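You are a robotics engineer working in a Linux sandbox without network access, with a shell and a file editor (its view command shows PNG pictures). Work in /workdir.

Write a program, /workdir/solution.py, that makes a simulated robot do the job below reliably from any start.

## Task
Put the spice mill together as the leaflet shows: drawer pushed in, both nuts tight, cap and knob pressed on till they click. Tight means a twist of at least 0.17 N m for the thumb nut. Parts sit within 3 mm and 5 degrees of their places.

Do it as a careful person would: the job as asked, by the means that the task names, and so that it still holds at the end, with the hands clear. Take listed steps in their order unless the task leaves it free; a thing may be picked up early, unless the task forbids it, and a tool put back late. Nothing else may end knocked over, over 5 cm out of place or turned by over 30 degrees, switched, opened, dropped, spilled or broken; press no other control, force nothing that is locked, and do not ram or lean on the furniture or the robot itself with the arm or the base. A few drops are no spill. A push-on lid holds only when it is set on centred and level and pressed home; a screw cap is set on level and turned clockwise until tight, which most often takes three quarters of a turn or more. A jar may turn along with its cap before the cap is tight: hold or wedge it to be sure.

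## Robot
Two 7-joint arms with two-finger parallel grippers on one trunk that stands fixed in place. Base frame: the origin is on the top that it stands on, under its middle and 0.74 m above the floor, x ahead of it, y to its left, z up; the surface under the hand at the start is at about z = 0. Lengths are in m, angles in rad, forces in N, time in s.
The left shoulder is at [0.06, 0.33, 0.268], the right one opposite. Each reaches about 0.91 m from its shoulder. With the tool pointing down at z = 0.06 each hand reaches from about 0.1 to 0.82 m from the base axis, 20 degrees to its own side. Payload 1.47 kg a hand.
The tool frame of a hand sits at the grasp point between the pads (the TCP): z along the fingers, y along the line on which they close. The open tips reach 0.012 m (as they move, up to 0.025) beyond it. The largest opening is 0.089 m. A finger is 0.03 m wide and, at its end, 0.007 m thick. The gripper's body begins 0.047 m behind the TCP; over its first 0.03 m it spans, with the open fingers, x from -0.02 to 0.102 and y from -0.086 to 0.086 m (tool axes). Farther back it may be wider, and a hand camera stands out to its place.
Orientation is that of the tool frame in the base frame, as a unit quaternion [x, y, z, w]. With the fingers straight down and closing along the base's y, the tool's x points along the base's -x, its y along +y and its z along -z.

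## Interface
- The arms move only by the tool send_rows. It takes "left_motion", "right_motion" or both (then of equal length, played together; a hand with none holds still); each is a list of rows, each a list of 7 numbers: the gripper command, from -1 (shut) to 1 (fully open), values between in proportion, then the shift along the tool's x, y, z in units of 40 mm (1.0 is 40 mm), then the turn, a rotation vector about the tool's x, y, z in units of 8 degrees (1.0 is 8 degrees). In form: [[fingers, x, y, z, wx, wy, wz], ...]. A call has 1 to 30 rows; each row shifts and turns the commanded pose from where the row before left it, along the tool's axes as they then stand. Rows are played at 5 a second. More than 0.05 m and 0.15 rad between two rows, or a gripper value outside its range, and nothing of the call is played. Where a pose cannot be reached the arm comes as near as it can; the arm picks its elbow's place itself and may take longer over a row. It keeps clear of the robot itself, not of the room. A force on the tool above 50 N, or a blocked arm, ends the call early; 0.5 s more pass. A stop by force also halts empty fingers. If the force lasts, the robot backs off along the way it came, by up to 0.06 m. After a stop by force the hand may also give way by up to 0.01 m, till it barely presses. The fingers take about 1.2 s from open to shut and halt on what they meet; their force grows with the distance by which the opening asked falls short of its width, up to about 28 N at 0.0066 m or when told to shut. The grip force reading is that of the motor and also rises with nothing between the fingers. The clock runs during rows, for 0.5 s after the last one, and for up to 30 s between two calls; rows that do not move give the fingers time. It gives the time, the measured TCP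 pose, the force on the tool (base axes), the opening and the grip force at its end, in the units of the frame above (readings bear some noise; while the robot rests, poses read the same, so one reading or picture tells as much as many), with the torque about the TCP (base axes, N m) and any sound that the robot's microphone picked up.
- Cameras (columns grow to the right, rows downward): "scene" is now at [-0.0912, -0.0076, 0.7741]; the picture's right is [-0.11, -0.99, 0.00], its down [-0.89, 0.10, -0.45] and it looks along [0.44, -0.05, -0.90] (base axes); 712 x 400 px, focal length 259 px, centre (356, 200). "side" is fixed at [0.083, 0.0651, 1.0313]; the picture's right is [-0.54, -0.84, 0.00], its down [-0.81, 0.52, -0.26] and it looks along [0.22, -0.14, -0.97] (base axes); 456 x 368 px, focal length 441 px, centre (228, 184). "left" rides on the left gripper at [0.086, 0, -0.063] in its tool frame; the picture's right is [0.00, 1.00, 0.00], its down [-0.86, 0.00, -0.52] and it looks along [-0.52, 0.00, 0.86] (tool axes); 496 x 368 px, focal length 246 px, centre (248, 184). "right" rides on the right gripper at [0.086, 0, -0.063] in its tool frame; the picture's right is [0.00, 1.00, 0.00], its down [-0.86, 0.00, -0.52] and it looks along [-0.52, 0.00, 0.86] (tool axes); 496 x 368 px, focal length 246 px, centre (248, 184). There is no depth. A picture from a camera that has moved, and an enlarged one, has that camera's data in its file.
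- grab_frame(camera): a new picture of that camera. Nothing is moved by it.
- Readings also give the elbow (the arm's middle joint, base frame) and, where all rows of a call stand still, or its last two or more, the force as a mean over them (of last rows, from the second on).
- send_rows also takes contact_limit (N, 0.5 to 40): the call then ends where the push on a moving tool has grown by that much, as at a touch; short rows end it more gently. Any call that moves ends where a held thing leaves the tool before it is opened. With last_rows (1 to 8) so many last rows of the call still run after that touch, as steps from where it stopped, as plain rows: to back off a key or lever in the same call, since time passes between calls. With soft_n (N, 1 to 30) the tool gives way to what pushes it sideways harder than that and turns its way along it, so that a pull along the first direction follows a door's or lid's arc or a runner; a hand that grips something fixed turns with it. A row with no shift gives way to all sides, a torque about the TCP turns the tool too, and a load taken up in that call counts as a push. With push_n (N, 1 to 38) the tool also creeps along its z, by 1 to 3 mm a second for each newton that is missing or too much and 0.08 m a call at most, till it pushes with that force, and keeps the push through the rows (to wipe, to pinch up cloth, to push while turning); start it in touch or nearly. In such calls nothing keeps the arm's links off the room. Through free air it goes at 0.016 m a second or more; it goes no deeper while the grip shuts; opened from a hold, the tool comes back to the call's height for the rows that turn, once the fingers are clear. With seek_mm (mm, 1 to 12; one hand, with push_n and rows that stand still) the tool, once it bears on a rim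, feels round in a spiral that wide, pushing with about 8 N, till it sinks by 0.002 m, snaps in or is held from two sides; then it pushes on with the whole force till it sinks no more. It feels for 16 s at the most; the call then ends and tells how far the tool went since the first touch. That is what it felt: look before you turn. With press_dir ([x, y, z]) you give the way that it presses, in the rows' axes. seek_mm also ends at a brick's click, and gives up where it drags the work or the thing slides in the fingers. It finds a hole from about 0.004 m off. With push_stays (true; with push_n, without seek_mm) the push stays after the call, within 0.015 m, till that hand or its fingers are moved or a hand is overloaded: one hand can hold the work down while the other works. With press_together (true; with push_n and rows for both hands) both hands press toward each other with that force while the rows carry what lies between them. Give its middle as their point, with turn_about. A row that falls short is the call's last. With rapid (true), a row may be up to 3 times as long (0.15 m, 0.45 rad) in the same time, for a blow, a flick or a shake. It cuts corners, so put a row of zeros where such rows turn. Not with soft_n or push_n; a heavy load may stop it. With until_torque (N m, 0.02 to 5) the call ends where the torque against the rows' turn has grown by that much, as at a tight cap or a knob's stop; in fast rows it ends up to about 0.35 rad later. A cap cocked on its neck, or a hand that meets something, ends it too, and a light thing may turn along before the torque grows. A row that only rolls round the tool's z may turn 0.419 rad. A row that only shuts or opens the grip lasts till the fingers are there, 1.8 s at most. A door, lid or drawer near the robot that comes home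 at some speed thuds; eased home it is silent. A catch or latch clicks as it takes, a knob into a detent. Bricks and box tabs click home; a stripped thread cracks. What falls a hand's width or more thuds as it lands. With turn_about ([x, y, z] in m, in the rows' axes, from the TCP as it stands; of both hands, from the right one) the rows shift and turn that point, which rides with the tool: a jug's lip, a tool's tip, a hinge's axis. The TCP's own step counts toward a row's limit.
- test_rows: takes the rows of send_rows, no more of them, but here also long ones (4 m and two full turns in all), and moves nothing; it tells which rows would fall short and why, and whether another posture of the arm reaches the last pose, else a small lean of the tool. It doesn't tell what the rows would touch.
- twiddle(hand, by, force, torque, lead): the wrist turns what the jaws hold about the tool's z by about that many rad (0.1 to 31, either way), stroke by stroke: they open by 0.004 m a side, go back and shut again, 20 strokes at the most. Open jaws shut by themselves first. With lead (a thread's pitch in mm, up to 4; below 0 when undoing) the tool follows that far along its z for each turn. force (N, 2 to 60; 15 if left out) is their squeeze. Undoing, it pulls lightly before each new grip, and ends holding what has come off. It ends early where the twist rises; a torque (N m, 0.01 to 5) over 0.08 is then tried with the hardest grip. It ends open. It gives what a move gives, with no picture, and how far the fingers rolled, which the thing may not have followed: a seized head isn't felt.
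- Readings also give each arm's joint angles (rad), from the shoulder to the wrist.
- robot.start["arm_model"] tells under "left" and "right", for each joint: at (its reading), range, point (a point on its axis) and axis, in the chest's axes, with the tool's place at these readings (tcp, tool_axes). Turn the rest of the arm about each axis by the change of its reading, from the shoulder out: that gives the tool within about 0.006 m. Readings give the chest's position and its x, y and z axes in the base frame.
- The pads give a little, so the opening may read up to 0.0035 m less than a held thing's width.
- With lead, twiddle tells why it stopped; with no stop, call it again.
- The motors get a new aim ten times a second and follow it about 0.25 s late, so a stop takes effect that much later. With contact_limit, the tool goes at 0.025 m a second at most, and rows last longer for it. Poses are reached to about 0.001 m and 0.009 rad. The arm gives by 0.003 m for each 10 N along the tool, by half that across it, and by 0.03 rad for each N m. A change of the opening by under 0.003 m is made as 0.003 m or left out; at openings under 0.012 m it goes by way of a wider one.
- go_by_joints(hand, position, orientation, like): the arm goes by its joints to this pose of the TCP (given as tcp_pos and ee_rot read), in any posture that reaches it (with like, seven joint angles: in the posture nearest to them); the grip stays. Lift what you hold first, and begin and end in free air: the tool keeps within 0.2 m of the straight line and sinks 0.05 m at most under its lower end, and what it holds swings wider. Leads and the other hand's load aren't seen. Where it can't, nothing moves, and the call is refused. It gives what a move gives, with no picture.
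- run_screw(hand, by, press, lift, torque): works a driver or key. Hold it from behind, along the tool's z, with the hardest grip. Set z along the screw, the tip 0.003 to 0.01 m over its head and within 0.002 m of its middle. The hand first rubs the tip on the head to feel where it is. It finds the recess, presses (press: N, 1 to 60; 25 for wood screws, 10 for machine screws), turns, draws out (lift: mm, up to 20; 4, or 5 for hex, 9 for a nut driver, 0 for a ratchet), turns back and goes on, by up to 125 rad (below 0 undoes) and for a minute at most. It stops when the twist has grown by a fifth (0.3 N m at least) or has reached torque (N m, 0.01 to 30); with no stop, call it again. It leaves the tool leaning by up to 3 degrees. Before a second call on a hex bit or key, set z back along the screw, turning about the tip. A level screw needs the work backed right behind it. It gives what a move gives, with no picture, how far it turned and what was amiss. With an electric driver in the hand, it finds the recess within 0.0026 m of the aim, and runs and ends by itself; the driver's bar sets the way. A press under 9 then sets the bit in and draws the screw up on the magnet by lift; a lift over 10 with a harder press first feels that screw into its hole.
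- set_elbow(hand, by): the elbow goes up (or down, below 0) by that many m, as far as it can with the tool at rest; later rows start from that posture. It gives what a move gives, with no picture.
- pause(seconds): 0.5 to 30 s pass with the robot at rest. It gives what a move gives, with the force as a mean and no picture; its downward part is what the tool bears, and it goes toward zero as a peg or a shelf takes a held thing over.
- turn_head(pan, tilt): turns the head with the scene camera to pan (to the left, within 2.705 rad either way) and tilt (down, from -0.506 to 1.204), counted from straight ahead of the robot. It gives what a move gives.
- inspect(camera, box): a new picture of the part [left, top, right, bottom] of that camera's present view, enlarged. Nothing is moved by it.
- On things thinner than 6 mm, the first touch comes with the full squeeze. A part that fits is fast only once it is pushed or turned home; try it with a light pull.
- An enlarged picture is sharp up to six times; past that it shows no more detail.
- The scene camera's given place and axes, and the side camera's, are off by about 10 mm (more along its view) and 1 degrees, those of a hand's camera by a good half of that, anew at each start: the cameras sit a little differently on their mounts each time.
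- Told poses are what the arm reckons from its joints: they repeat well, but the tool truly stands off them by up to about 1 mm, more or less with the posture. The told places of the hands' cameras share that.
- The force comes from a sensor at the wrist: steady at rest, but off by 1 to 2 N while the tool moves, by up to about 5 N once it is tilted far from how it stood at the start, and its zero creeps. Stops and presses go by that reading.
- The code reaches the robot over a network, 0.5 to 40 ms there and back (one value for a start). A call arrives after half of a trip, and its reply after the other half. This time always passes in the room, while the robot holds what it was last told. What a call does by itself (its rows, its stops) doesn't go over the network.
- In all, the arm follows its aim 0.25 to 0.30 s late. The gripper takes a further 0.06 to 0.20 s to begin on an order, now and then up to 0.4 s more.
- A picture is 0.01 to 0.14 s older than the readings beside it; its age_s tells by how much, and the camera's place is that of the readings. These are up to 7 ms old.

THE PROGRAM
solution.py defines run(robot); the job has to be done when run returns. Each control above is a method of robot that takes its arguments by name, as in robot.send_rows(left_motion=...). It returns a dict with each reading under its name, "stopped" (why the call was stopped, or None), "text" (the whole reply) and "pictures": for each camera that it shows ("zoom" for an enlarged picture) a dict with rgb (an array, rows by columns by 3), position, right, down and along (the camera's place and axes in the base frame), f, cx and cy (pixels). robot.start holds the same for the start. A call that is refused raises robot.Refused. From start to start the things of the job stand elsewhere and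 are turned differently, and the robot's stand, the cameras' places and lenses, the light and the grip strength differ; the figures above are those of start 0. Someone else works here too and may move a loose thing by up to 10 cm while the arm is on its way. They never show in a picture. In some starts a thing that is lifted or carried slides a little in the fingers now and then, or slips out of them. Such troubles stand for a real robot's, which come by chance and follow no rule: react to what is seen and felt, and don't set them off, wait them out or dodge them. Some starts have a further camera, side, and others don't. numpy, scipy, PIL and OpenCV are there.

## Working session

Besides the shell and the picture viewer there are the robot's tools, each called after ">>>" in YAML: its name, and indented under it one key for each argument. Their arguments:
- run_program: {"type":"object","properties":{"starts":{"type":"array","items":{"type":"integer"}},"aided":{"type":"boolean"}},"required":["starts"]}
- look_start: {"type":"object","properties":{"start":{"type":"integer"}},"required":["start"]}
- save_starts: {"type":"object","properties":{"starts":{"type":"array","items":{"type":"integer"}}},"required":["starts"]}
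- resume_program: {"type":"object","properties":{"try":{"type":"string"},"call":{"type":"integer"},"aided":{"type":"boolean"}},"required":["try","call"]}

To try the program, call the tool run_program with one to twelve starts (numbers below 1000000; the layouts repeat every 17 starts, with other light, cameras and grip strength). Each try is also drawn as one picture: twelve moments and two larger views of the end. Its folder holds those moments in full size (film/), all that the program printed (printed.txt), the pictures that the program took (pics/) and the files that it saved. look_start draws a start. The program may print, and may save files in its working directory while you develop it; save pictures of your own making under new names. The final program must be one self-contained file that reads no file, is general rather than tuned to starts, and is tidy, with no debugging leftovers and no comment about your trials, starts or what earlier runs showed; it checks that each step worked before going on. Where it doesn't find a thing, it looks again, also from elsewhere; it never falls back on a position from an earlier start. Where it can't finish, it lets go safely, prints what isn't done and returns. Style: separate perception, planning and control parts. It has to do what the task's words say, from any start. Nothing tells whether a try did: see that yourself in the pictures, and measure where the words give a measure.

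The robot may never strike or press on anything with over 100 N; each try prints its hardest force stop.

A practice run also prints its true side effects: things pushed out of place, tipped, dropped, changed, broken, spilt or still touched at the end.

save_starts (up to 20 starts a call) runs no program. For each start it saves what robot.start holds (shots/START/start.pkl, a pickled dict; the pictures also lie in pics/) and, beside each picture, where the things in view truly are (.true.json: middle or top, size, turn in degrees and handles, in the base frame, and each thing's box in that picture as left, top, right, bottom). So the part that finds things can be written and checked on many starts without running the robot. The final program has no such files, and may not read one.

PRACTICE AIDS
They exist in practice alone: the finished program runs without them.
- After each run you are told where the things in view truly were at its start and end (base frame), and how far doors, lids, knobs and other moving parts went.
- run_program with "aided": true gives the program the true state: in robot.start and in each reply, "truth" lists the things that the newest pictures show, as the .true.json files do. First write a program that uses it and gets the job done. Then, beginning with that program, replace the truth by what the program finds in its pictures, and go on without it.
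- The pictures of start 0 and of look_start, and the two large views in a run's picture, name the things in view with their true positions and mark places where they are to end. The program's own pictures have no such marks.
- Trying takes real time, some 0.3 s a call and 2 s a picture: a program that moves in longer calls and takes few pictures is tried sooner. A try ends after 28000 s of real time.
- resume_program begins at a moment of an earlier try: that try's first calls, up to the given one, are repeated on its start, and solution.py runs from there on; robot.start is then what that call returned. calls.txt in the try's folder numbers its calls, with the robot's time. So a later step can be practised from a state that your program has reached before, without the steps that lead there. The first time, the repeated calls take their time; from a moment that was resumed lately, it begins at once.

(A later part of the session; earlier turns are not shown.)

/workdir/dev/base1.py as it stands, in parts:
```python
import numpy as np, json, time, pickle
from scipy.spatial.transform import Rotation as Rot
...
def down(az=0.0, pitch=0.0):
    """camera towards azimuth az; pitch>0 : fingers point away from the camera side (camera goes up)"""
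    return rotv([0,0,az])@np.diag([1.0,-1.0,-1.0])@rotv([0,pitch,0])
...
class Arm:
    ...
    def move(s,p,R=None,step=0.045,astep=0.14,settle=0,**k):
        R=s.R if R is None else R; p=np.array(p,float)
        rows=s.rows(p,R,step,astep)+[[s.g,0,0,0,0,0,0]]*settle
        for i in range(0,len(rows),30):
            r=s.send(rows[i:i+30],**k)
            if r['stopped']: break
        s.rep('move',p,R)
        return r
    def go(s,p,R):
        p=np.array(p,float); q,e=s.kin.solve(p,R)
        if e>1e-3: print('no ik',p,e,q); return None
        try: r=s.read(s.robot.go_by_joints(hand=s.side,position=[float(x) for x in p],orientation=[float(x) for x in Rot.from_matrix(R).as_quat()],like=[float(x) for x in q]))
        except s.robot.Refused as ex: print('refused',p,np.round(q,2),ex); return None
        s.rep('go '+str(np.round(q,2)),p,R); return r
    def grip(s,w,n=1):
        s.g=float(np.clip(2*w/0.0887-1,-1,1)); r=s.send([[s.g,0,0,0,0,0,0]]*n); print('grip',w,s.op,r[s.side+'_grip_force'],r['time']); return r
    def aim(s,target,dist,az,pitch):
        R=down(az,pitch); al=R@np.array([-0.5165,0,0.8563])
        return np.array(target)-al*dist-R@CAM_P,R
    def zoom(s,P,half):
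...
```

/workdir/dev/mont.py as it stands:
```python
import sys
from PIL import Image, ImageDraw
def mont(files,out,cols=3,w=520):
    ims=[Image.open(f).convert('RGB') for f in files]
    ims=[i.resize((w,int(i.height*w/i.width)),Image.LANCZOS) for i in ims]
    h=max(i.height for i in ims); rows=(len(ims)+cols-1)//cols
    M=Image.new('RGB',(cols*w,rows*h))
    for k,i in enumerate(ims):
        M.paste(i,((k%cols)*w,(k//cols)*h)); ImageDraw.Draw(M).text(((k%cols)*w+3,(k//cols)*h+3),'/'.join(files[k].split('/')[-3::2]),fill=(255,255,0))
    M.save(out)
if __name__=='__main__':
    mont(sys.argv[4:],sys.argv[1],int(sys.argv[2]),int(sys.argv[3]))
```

View /workdir/pics/m.png

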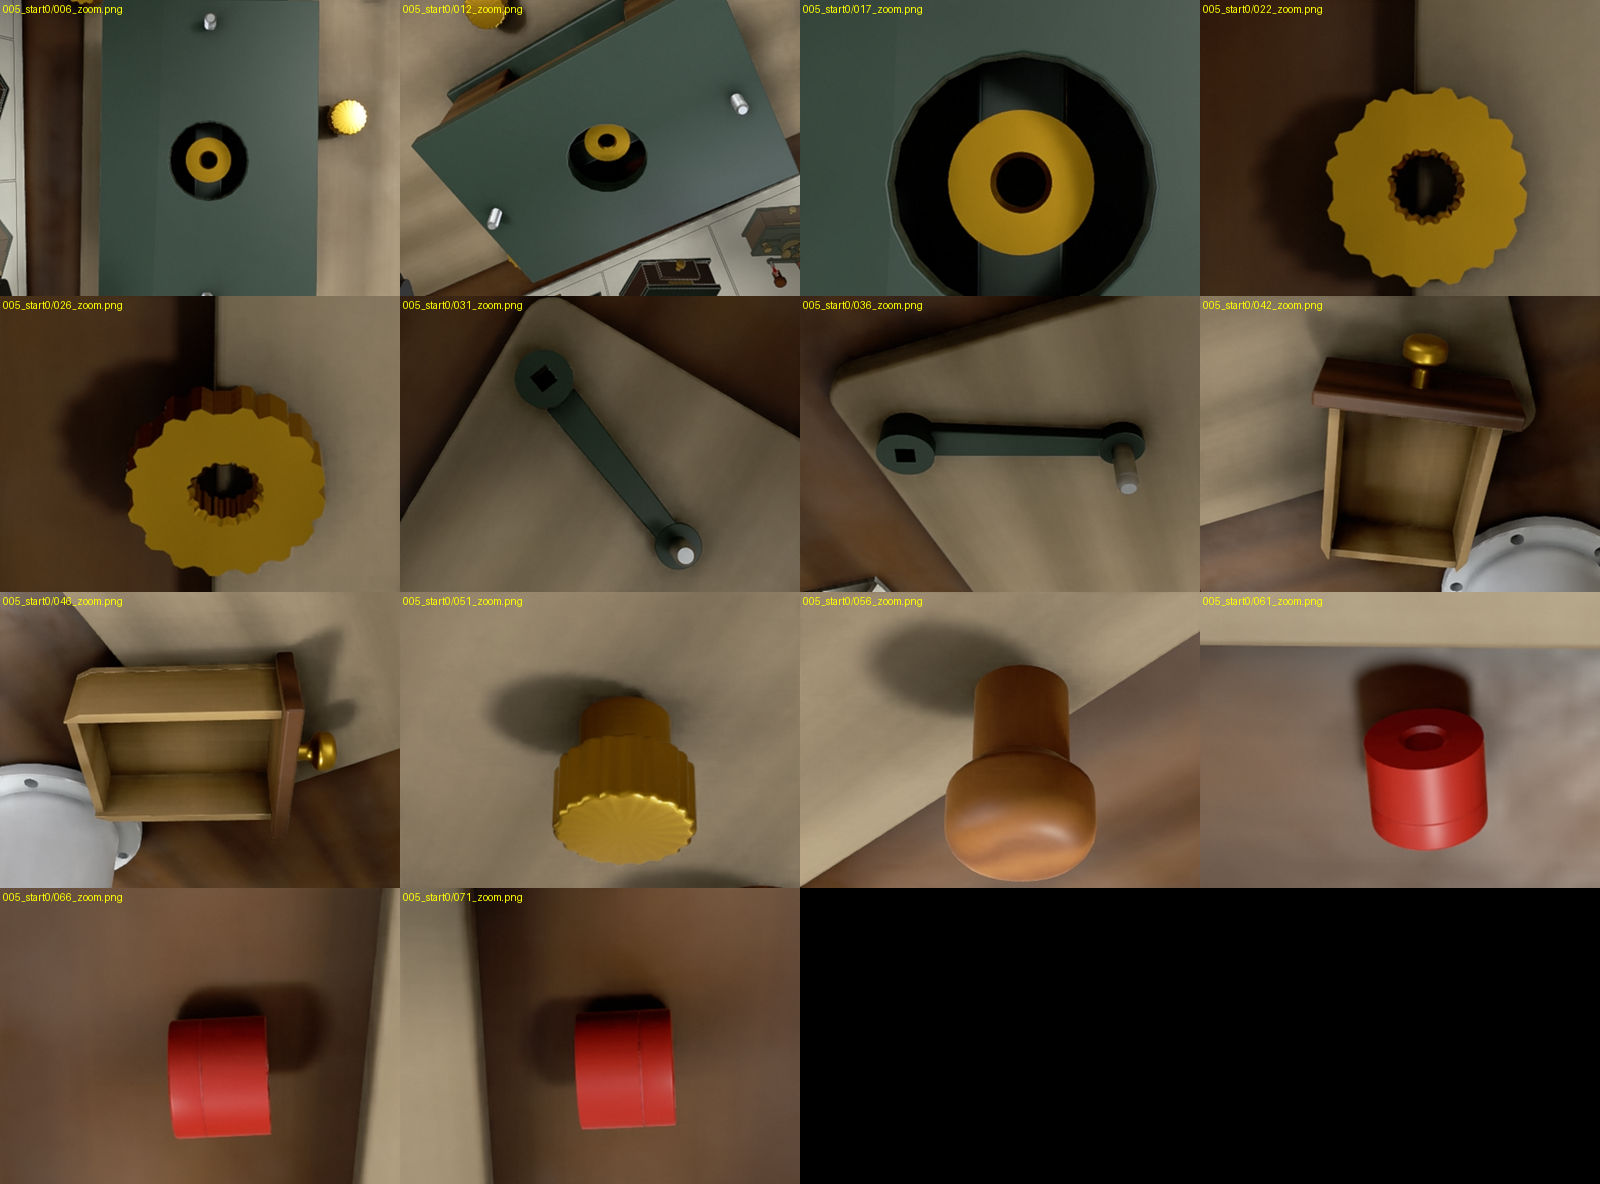

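```bash
cd /workdir/dev; cat > exp3.py <<'EOF'
def run(robot):
    L=Arm(robot,'left'); Rr=Arm(robot,'right')
    T={}
    for t in robot.start['truth']: T.setdefault(t['name'],[]).append(t)
    L.go([0.33,0.40,0.31],down(0))
    Rr.go([0.33,-0.33,0.31],down(0))
    D=np.radians
    def shots(A,P,half,views,dist=0.22):
        for az,pitch in views:
            p,R=A.aim(P,dist,D(az),D(pitch))
            hi=p.copy(); hi[2]=max(0.26,p[2])
            if A.p[2]<0.25: A.move([A.p[0],A.p[1],0.26])
            if A.go(hi,R) is None: continue
            A.move(p,R,settle=2); A.zoom(P,half)
    yaw=T['spice mill case'][0]['yaw']
    if abs(yaw-102)<5:
        P=T['cone spindle'][0]['centre']
        shots(L,P,0.05,[(60,31),(90,0),(0,0)],0.24)
        shots(L,[0.43,0.22,0.03],0.025,[(-120,-10),(-60,-10)],0.22)
    else:
        shots(L,[0.078,0.173,0.013],0.028,[(-20,0),(-90,-10)],0.24)
        L.move([L.p[0],L.p[1],0.3]); L.go([0.33,0.40,0.31],down(0))
        shots(Rr,[0.136,-0.037,0.011],0.02,[(0,10)],0.22)
        shots(Rr,[0.388,-0.01,0.04],0.06,[(-76,-20),(-50,-30)],0.25)
EOF
cat base1.py exp3.py > ../solution.py
```

```text
(no output)
```

>>> run_program:
  starts: [9,7]
  aided: true

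```text
start 9: the program ran to its end; ended at 31 s after 21 calls; force stops 0; side effects: none; picture: runs/006_start9/film.png
truly, at the start (base frame, m): spice mill case middle [0.381, 0.012, 0.058], turned 102.0 degrees; mill drawer middle [0.235, -0.274, 0.033], turned 134.0 degrees; cone spindle middle [0.451, 0.253, 0.02], turned -32.0 degrees; burr ring middle [0.427, 0.327, 0.025], turned 173.0 degrees; mill hopper middle [0.246, 0.264, 0.038], turned -99.0 degrees; setting wheel middle [0.436, -0.193, 0.016], turned 166.0 degrees; mill crank middle [0.369, -0.217, 0.025], turned -89.0 degrees; thumb nut middle [0.261, -0.072, 0.023], turned 147.0 degrees; thumb nut middle [0.191, 0.136, 0.023], turned 178.0 degrees; spindle cap middle [0.333, -0.137, 0.02], turned 151.0 degrees; crank knob middle [0.247, 0.036, 0.032], turned 23.0 degrees; spice mill board middle [0.328, 0.022, 0.011], turned -89.0 degrees; spice mill leaflet middle [0.59, 0.051, 0.133], turned -90.0 degrees
truly, at the end (base frame, m): spice mill case middle [0.381, 0.012, 0.058], turned 102.0 degrees; mill drawer middle [0.235, -0.274, 0.033], turned 134.0 degrees; cone spindle middle [0.451, 0.253, 0.02], turned -32.0 degrees; burr ring middle [0.427, 0.327, 0.025], turned 173.0 degrees; mill hopper middle [0.246, 0.264, 0.038], turned -99.0 degrees; setting wheel middle [0.436, -0.193, 0.016], turned 166.0 degrees; mill crank middle [0.369, -0.217, 0.025], turned -89.0 degrees; thumb nut middle [0.261, -0.072, 0.023], turned 147.0 degrees; thumb nut middle [0.191, 0.136, 0.023], turned 178.0 degrees; spindle cap middle [0.333, -0.137, 0.02], turned 151.0 degrees; crank knob middle [0.247, 0.036, 0.032], turned 23.0 degrees; spice mill leaflet middle [0.59, 0.051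, 0.133], turned -90.0 degrees; spice mill board middle [0.328, 0.022, 0.011], turned -89.0 degrees
-0.12 -0.11] F [ 0.6 -0.4  0.6] M [0.03 0.11 0.08] op 0.0888 q [0.555, -0.162, -0.002, 2.475, -0.67, 0.967, 2.033] t 11.4  
left move [0.4301 0.2177 0.26  ] err [-0.4  0.2  0.3] [-0.15 -0.23  0.02] F [0.8 0.4 0.5] M [-0.08  0.14  0.06] op 0.0888 q [0.564, -0.305, 0.021, 2.327, -0.567, 1.215, 1.861] t 12.6  
left go [ 0.09 -0.28  0.01  2.23  0.    1.18  1.67] [0.451 0.291 0.26 ] err [ 0.3  0.4 -0.4] [ 0.08 -0.08 -0.16] F [ 0.   0.  -0.3] M [-0.01  0.02  0.  ] op 0.0888 q [0.084, -0.274, 0.012, 2.232, 0.005, 1.185, 1.667] t 14.1  
left move [0.451  0.291  0.1625] err [-0.5 -0.5  0.5] [ 0.16 -0.   -0.  ] F [ 0.2  0.1 -0.2] M [-0.02  0.05  0.  ] op 0.0888 q [0.079, -0.169, 0.021, 2.423, 0.005, 0.89, 1.667] t 15.7  
left move [0.4505 0.2905 0.26  ] err [-0.2  0.  -0.9] [-0.16 -0.   -0.16] F [ 0.  -0.4 -0.6] M [0.06 0.02 0.  ] op 0.0888 q [0.073, -0.278, 0.024, 2.238, 0.009, 1.183, 1.665] t 16.9  
left go [ 0.17 -0.13  0.01  2.09  0.    1.18  0.18] [0.489 0.253 0.26 ] err [ 0.1 -0.2  0.3] [0.11 0.   0.  ] F [-0.1 -0.1  0.2] M [0.03 0.   0.  ] op 0.0888 q [0.234, -0.131, -0.054, 2.089, -0.009, 1.183, 0.185] t 19.3  
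left move [0.489  0.253  0.1625] err [-0.3 -0.2 -0.3] [ 0.11 -0.11 -0.11] F [ 0.3 -0.2  0. ] M [0.03 0.05 0.  ] op 0.0888 q [0.229, -0.03, -0.051, 2.274, -0.003, 0.897, 0.183] t 20.9  
left move [0.4887 0.2528 0.26  ] err [-0.4  0.7  0.1] [-0.    0.11 -0.  ] F [-0.4  0.2 -0.6] M [-0.03 -0.05  0.  ] op 0.0888 q [0.225, -0.134, -0.045, 2.094, -0.009, 1.182, 0.185] t 22.1  
left go [ 0.52 -0.33 -0.01  2.29 -0.19  1.19 -1.51] [0.4055 0.1776 0.26  ] err [0.2 0.2 0.4] [-0.17 -0.03  0.04] F [0.4 0.  0.2] M [0.   0.08 0.01] op 0.0888 q [0.52, -0.332, -0.005, 2.29, -0.188, 1.192, -1.508] t 24.7  
left move [0.4055 0.1776 0.1487] err [-0.1 -0.7 -0.8] [-0.12  0.12  0.04] F [0.1 0.2 0.3] M [-0.02  0.03  0.  ] op 0.0888 q [0.504, -0.194, -0.005, 2.501, -0.234, 0.845, -1.436] t 26.2  
left move [0.4054 0.1769 0.26  ] err [-0.7  0.8  0.6] [ 0.47 -0.13 -0.04] F [ 0.5 -0.2  0.4] M [0.02 0.09 0.02] op 0.0888 q [0.513, -0.342, 0.002, 2.3, -0.188, 1.183, -1.508] t 27.4  
left go [ 0.43 -0.06 -0.    2.   -0.1   1.35 -0.59] [0.4545 0.1776 0.26  ] err [-0.1  0.  -0.6] [ 0.07  0.03 -0.03] F [ 0.3  0.  -0.6] M [0.02 0.07 0.01] op 0.0888 q [0.384, -0.061, 0.038, 1.998, -0.103, 1.347, -0.595] t 29.2  
left move [0.4545 0.1776 0.1487] err [0.1 0.  0.8] [0.09 0.03 0.22] F [ 0.5  0.  -0.4] M [0.01 0.1  0.01] op 0.0888 q [0.377, 0.047, 0.042, 2.201, -0.122, 1.038, -0.562] t 30.8

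start 7: the program ran to its end; ended at 33 s after 22 calls; force stops 0; side effects: none; picture: runs/006_start7/film.png
truly, at the start (base frame, m): spice mill case middle [0.373, 0.048, 0.058], turned 14.0 degrees; mill drawer middle [0.221, -0.287, 0.033], turned 41.0 degrees; cone spindle middle [0.465, 0.216, 0.067], turned 142.0 degrees; burr ring middle [0.36, 0.285, 0.025], turned 149.0 degrees; mill hopper middle [0.265, 0.24, 0.038], turned -90.0 degrees; setting wheel middle [0.469, -0.133, 0.016], turned -142.0 degrees; mill crank middle [0.387, -0.219, 0.025], turned 142.0 degrees; thumb nut middle [0.338, -0.119, 0.023], turned -94.0 degrees; thumb nut middle [0.136, -0.037, 0.011], turned 40.0 degrees; spindle cap middle [0.332, -0.072, 0.02], turned 127.0 degrees; crank knob middle [0.078, 0.173, 0.013], turned -73.0 degrees; spice mill board middle [0.33, 0.02, 0.011], turned -90.0 degrees; spice mill leaflet middle [0.616, 0.036, 0.133], turned -89.0 degrees
truly, at the end (base frame, m): spice mill case middle [0.373, 0.048, 0.058], turned 14.0 degrees; mill drawer middle [0.221, -0.287, 0.033], turned 41.0 degrees; cone spindle middle [0.465, 0.216, 0.067], turned 142.0 degrees; burr ring middle [0.36, 0.285, 0.025], turned 149.0 degrees; mill hopper middle [0.265, 0.24, 0.038], turned -90.0 degrees; setting wheel middle [0.469, -0.133, 0.016], turned -142.0 degrees; mill crank middle [0.387, -0.219, 0.025], turned 142.0 degrees; thumb nut middle [0.338, -0.119, 0.023], turned -94.0 degrees; thumb nut middle [0.136, -0.037, 0.011], turned 40.0 degrees; spindle cap middle [0.332, -0.072, 0.02], turned 127.0 degrees; crank knob middle [0.078, 0.173, 0.013], turned -73.0 degrees; spice mill leaflet middle [0.616, 0.036, 0.133],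 turned -89.0 degrees; spice mill board middle [0.33, 0.02, 0.011], turned -90.0 degrees
4, 0.042, 2.733, 0.042, 1.539, 0.867] t 11.9  
left go [ 1.5  -0.76 -0.    2.55 -0.01  1.52 -0.07] [0.078  0.1109 0.26  ] err [ 0.3  0.2 -0.5] [-0.14 -0.06  0.26] F [0.3 0.2 0.1] M [-0.03  0.04  0.01] op 0.0888 q [1.464, -0.759, 0.024, 2.555, 0.005, 1.52, -0.096] t 13.8  
left move [0.078  0.1109 0.1468] err [0.  0.3 1. ] [ 0.13 -0.06 -0.42] F [0.2 0.1 0.4] M [-0.03  0.03  0.01] op 0.0888 q [1.445, -0.665, 0.058, 2.827, 0.021, 1.154, -0.087] t 15.3  
left move [0.078  0.1112 0.3   ] err [ 0.5 -0.5 -0.5] [ 0.16  0.16 -0.01] F [0.4 0.1 0.2] M [-0.03  0.05  0.01] op 0.0888 q [1.459, -0.752, 0.031, 2.436, 0.002, 1.628, -0.086] t 16.8  
left go [-0.24 -0.69 -0.01  2.4  -0.01  1.43 -0.25] [0.33 0.4  0.31] err [-0.2  0.1  0.2] [-0.11 -0.11  0.11] F [ 0.3 -0.3 -0.1] M [0.05 0.04 0.01] op 0.0888 q [-0.248, -0.693, -0.005, 2.4, -0.002, 1.436, -0.253] t 19.4  
right go [ 1.41 -0.63  0.01  2.52 -0.18  1.23  1.48] [ 0.1414 -0.037   0.26  ] err [0.1 0.2 0. ] [ 0.01  0.21 -0.11] F [ 0.8  0.1 -0.2] M [0.   0.11 0.  ] op 0.0888 q [1.431, -0.628, -0.003, 2.52, -0.188, 1.23, 1.487] t 21.9  
right move [ 0.1414 -0.037   0.1393] err [-1.3 -0.8  0.2] [ 0.12  0.1  -0.1 ] F [ 0.9  0.2 -0.2] M [-0.02  0.12  0.  ] op 0.0888 q [1.412, -0.48, -0.009, 2.779, -0.243, 0.827, 1.566] t 23.5  
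right move [ 0.1401 -0.0378  0.26  ] err [ 1.5  0.5 -0.5] [ 0.07 -0.46  0.47] F [ 0.6  0.1 -0.4] M [-0.01  0.07 -0.01] op 0.0888 q [1.433, -0.632, -0.012, 2.522, -0.185, 1.229, 1.489] t 24.7  
right go [ 0.41 -0.24  0.01  2.24  0.39  1.11  1.57] [ 0.4103 -0.0995  0.26  ] err [ 0.7 -0.3  0.5] [-0.14  0.12  0.25] F [ 0.8 -0.5  0.8] M [0.03 0.1  0.05] op 0.0888 q [0.394, -0.239, 0.016, 2.239, 0.387, 1.114, 1.573] t 26.8  
right move [ 0.4103 -0.0995  0.1672] err [-1.   0.7 -1. ] [ 0.24 -0.08 -0.07] F [ 0.5 -0.4  0.8] M [0.02 0.08 0.05] op 0.0888 q [0.408, -0.129, 0.03, 2.41, 0.473, 0.843, 1.45] t 28.4  
right move [ 0.4093 -0.0988  0.26  ] err [-0.1 -0.3  0. ] [ 0.1  -0.06  0.07] F [ 0.8 -0.4  0.7] M [0.04 0.11 0.05] op 0.0888 q [0.382, -0.248, 0.03, 2.251, 0.396, 1.105, 1.566] t 29.6  
right go [ 0.3   0.1  -0.    1.87  0.48  1.42  1.03] [ 0.4606 -0.0965  0.26  ] err [ 0.1  0.1 -0.7] [ 0.32  0.05 -0.14] F [ 0.2 -0.1  1.1] M [-0.07 -0.02  0.03] op 0.0888 q [0.351, 0.094, -0.061, 1.876, 0.492, 1.412, 1.021] t 31.0  
right move [ 0.4606 -0.0965  0.1493] err [-1.  -0.2  0.6] [-0.38  0.01  0.21] F [ 0.5 -0.1  1.1] M [-0.04  0.02  0.05] op 0.0888 q [0.354, 0.218, -0.044, 2.033, 0.534, 1.169, 0.901] t 32.6
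```

```bash
cd /workdir; ls -ld --time-style=full-iso runs/*|tail -2;  python3 dev/mont.py pics/m.png 4 400 $(for d in $(ls -d runs/*|tail -2); do ls $d/pics/*_zoom.png; done)
```

```text
drwxr-xr-x 4 agent agent 4096 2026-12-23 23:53:11.712346689 +0000 runs/006_start7
drwxr-xr-x 4 agent agent 4096 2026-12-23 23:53:10.428346747 +0000 runs/006_start9
```

View /workdir/pics/m.png

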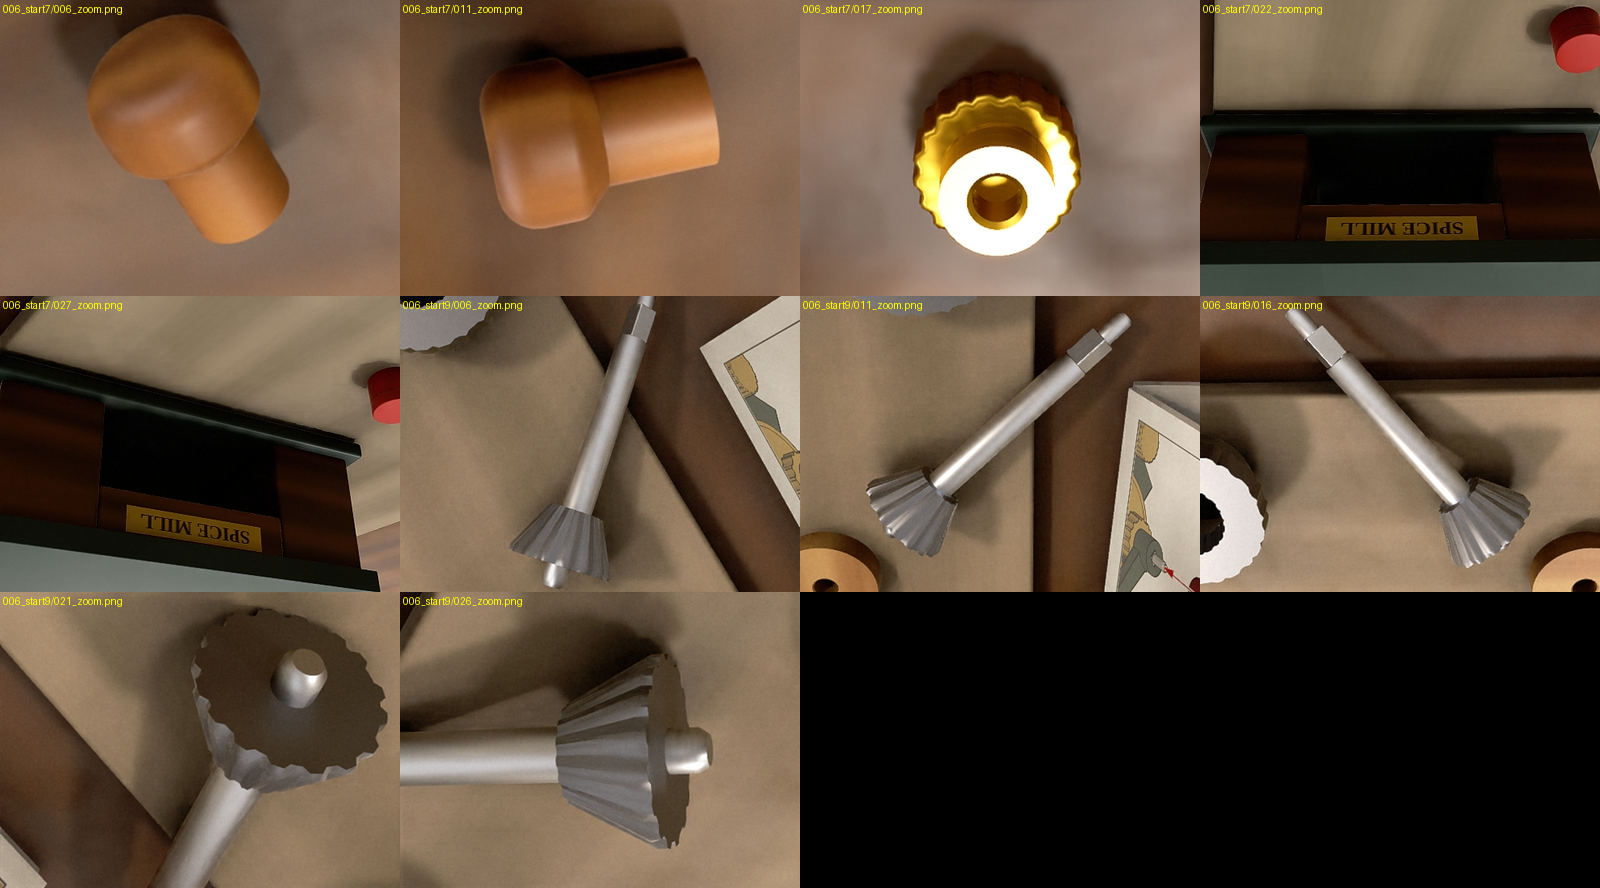

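```bash
cd /workdir/dev; sed -i 's/^import numpy as np, json, time, pickle/import numpy as np, json, time, pickle, builtins\n_log=open("log.txt","w")\ndef print(*a): builtins.print(*a,file=_log,flush=True)/' base1.py; cat > exp4.py <<'EOF'
def run(robot):
    L=Arm(robot,'left'); Rr=Arm(robot,'right')
    T={}
    for t in robot.start['truth']: T.setdefault(t['name'],[]).append(t)
    L.go([0.33,0.40,0.31],down(0))
    Rr.go([0.33,-0.33,0.31],down(0))
    D=np.radians
    data=[]
    def shots(A,tag,P,half,views,dist=0.22,zmin=0.16):
        for az,pitch in views:
            d=dist
            while True:
                p,R=A.aim(P,d,D(az),D(pitch))
                if p[2]>=zmin: break
                d+=0.005
            hi=p.copy(); hi[2]=max(0.26,p[2])
            if A.p[2]<0.25: A.move([A.p[0],A.p[1],0.26])
            if A.go(hi,R) is None: continue
            A.move(p,R,settle=3); z=A.zoom(P,half); data.append((tag,A.side,A.op,z))
    C=np.array(T['spice mill case'][0]['centre']); C[2]=0.085
    for A,sg in ((L,1),(Rr,-1)):
        shots(A,'case',C,0.115,[(sg*90,0),(sg*90,30),(sg*30,20),(-sg*30,15),(-sg*90,10),(-sg*90,30),(-sg*150,5),(sg*60,-15)],0.24,0.19)
        A.move([A.p[0],A.p[1],0.3]); A.go([0.33,sg*0.36,0.31],down(0))
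        A.go([0.30,sg*0.2,0.22],down(D(sg*90)))
        for w in (0.0887,0.06,0.035,0.0):
            A.grip(w,2); z=robot.inspect(camera=A.side,box=[80,150,416,368])['pictures']['zoom']; data.append(('fingers',A.side,A.op,z))
        A.grip(0.0887)
        if sg==1:
            shots(A,'hopper',T['mill hopper'][0]['centre'],0.085,[(-66,-25),(114,-20),(20,0),(0,30)],0.24)
            shots(A,'ring',T['burr ring'][0]['centre'],0.032,[(90,-30),(0,-30)],0.22,0.12)
            shots(A,'spindle',T['cone spindle'][0]['centre'],0.06,[(90,-30),(45,-30)],0.25,0.14)
        else:
            shots(A,'drawer',T['mill drawer'][0]['centre'],0.075,[(-27,-30),(63,-30),(30,10),(110,-20)],0.24,0.13)
            shots(A,'crank',T['mill crank'][0]['centre'],0.05,[(-110,-35),(-20,-30)],0.2,0.1)
            shots(A,'knob',T['crank knob'][0]['centre'],0.025,[(-90,-35),(0,10)],0.2,0.1)
            shots(A,'nut',T['thumb nut'][1]['centre'],0.02,[(-90,-35),(-30,10)],0.2,0.1)
        A.move([A.p[0],A.p[1],0.3]); A.go([0.33,sg*0.40,0.31],down(0))
    pickle.dump(data,open('data.pkl','wb'))
EOF
cat base1.py exp4.py > ../solution.py
```

```text
(no output)
```

>>> run_program:
  starts: [0,17]
  aided: true

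```text
start 0: the program ran to its end; ended at 204 s after 161 calls; force stops 0; side effects: none; picture: runs/007_start0/film.png
truly, at the start (base frame, m): spice mill case middle [0.38, -0.03, 0.058], turned -90.0 degrees; mill drawer middle [0.207, -0.291, 0.033], turned 63.0 degrees; cone spindle middle [0.426, 0.122, 0.067], turned 7.0 degrees; burr ring middle [0.381, 0.277, 0.025], turned 158.0 degrees; mill hopper middle [0.225, 0.194, 0.038], turned -156.0 degrees; setting wheel middle [0.468, -0.154, 0.016], turned 110.0 degrees; mill crank middle [0.411, -0.314, 0.025], turned 159.0 degrees; thumb nut middle [0.287, -0.059, 0.023], turned -139.0 degrees; thumb nut middle [0.256, -0.156, 0.023], turned -143.0 degrees; spindle cap middle [0.165, 0.042, 0.01], turned 95.0 degrees; crank knob middle [0.204, -0.101, 0.032], turned -69.0 degrees; spice mill leaflet middle [0.609, -0.01, 0.133], turned -88.0 degrees; spice mill board middle [0.33, -0.03, 0.011], turned -90.0 degrees
truly, at the end (base frame, m): spice mill case middle [0.38, -0.03, 0.058], turned -90.0 degrees; mill drawer middle [0.207, -0.291, 0.033], turned 63.0 degrees; cone spindle middle [0.426, 0.122, 0.067], turned 7.0 degrees; burr ring middle [0.381, 0.277, 0.025], turned 158.0 degrees; mill hopper middle [0.225, 0.194, 0.038], turned -156.0 degrees; setting wheel middle [0.468, -0.154, 0.016], turned 110.0 degrees; mill crank middle [0.411, -0.314, 0.025], turned 159.0 degrees; thumb nut middle [0.287, -0.059, 0.023], turned -139.0 degrees; thumb nut middle [0.256, -0.156, 0.023], turned -143.0 degrees; spindle cap middle [0.165, 0.042, 0.01], turned 95.0 degrees; crank knob middle [0.204, -0.101, 0.032], turned -69.0 degrees

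start 17: the program ran to its end; ended at 197 s after 161 calls; force stops 0; side effects: none; picture: runs/007_start17/film.png
truly, at the start (base frame, m): spice mill case middle [0.38, -0.03, 0.058], turned -90.0 degrees; mill drawer middle [0.207, -0.291, 0.033], turned 63.0 degrees; cone spindle middle [0.426, 0.122, 0.067], turned 7.0 degrees; burr ring middle [0.381, 0.277, 0.025], turned 158.0 degrees; mill hopper middle [0.225, 0.194, 0.038], turned -156.0 degrees; setting wheel middle [0.468, -0.154, 0.016], turned 110.0 degrees; mill crank middle [0.411, -0.314, 0.025], turned 159.0 degrees; thumb nut middle [0.287, -0.059, 0.023], turned -139.0 degrees; thumb nut middle [0.256, -0.156, 0.023], turned -143.0 degrees; spindle cap middle [0.165, 0.042, 0.01], turned 95.0 degrees; crank knob middle [0.204, -0.101, 0.032], turned -69.0 degrees; spice mill leaflet middle [0.609, -0.01, 0.133], turned -88.0 degrees; spice mill board middle [0.33, -0.03, 0.011], turned -90.0 degrees
truly, at the end (base frame, m): spice mill case middle [0.38, -0.03, 0.058], turned -90.0 degrees; mill drawer middle [0.207, -0.291, 0.033], turned 63.0 degrees; cone spindle middle [0.426, 0.122, 0.067], turned 7.0 degrees; burr ring middle [0.381, 0.277, 0.025], turned 158.0 degrees; mill hopper middle [0.225, 0.194, 0.038], turned -156.0 degrees; setting wheel middle [0.468, -0.154, 0.016], turned 110.0 degrees; mill crank middle [0.411, -0.314, 0.025], turned 159.0 degrees; thumb nut middle [0.287, -0.059, 0.023], turned -139.0 degrees; thumb nut middle [0.256, -0.156, 0.023], turned -143.0 degrees; spindle cap middle [0.165, 0.042, 0.01], turned 95.0 degrees; crank knob middle [0.204, -0.101, 0.032], turned -69.0 degrees
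```

```bash
cd /workdir; ls runs/007_start0; grep -c . runs/007_start0/log.txt; grep -E "refused|no ik" runs/007*/log.txt;  python3 dev/mont.py pics/m.png 7 250 runs/007_start0/pics/*_zoom.png
```

```text
calls.txt
data.pkl
film
film.png
log.txt
pics
printed.txt
solution.py
120
runs/007_start0/log.txt:refused [0.1890836  0.27466956 0.26      ] [-0.23 -1.55 -0.02  2.87  0.33  1.74  1.83] it found no way there; nothing moved
runs/007_start17/log.txt:refused [0.1890836  0.27466956 0.26      ] [-0.23 -1.55 -0.02  2.87  0.33  1.74  1.83] it found no way there; nothing moved
```

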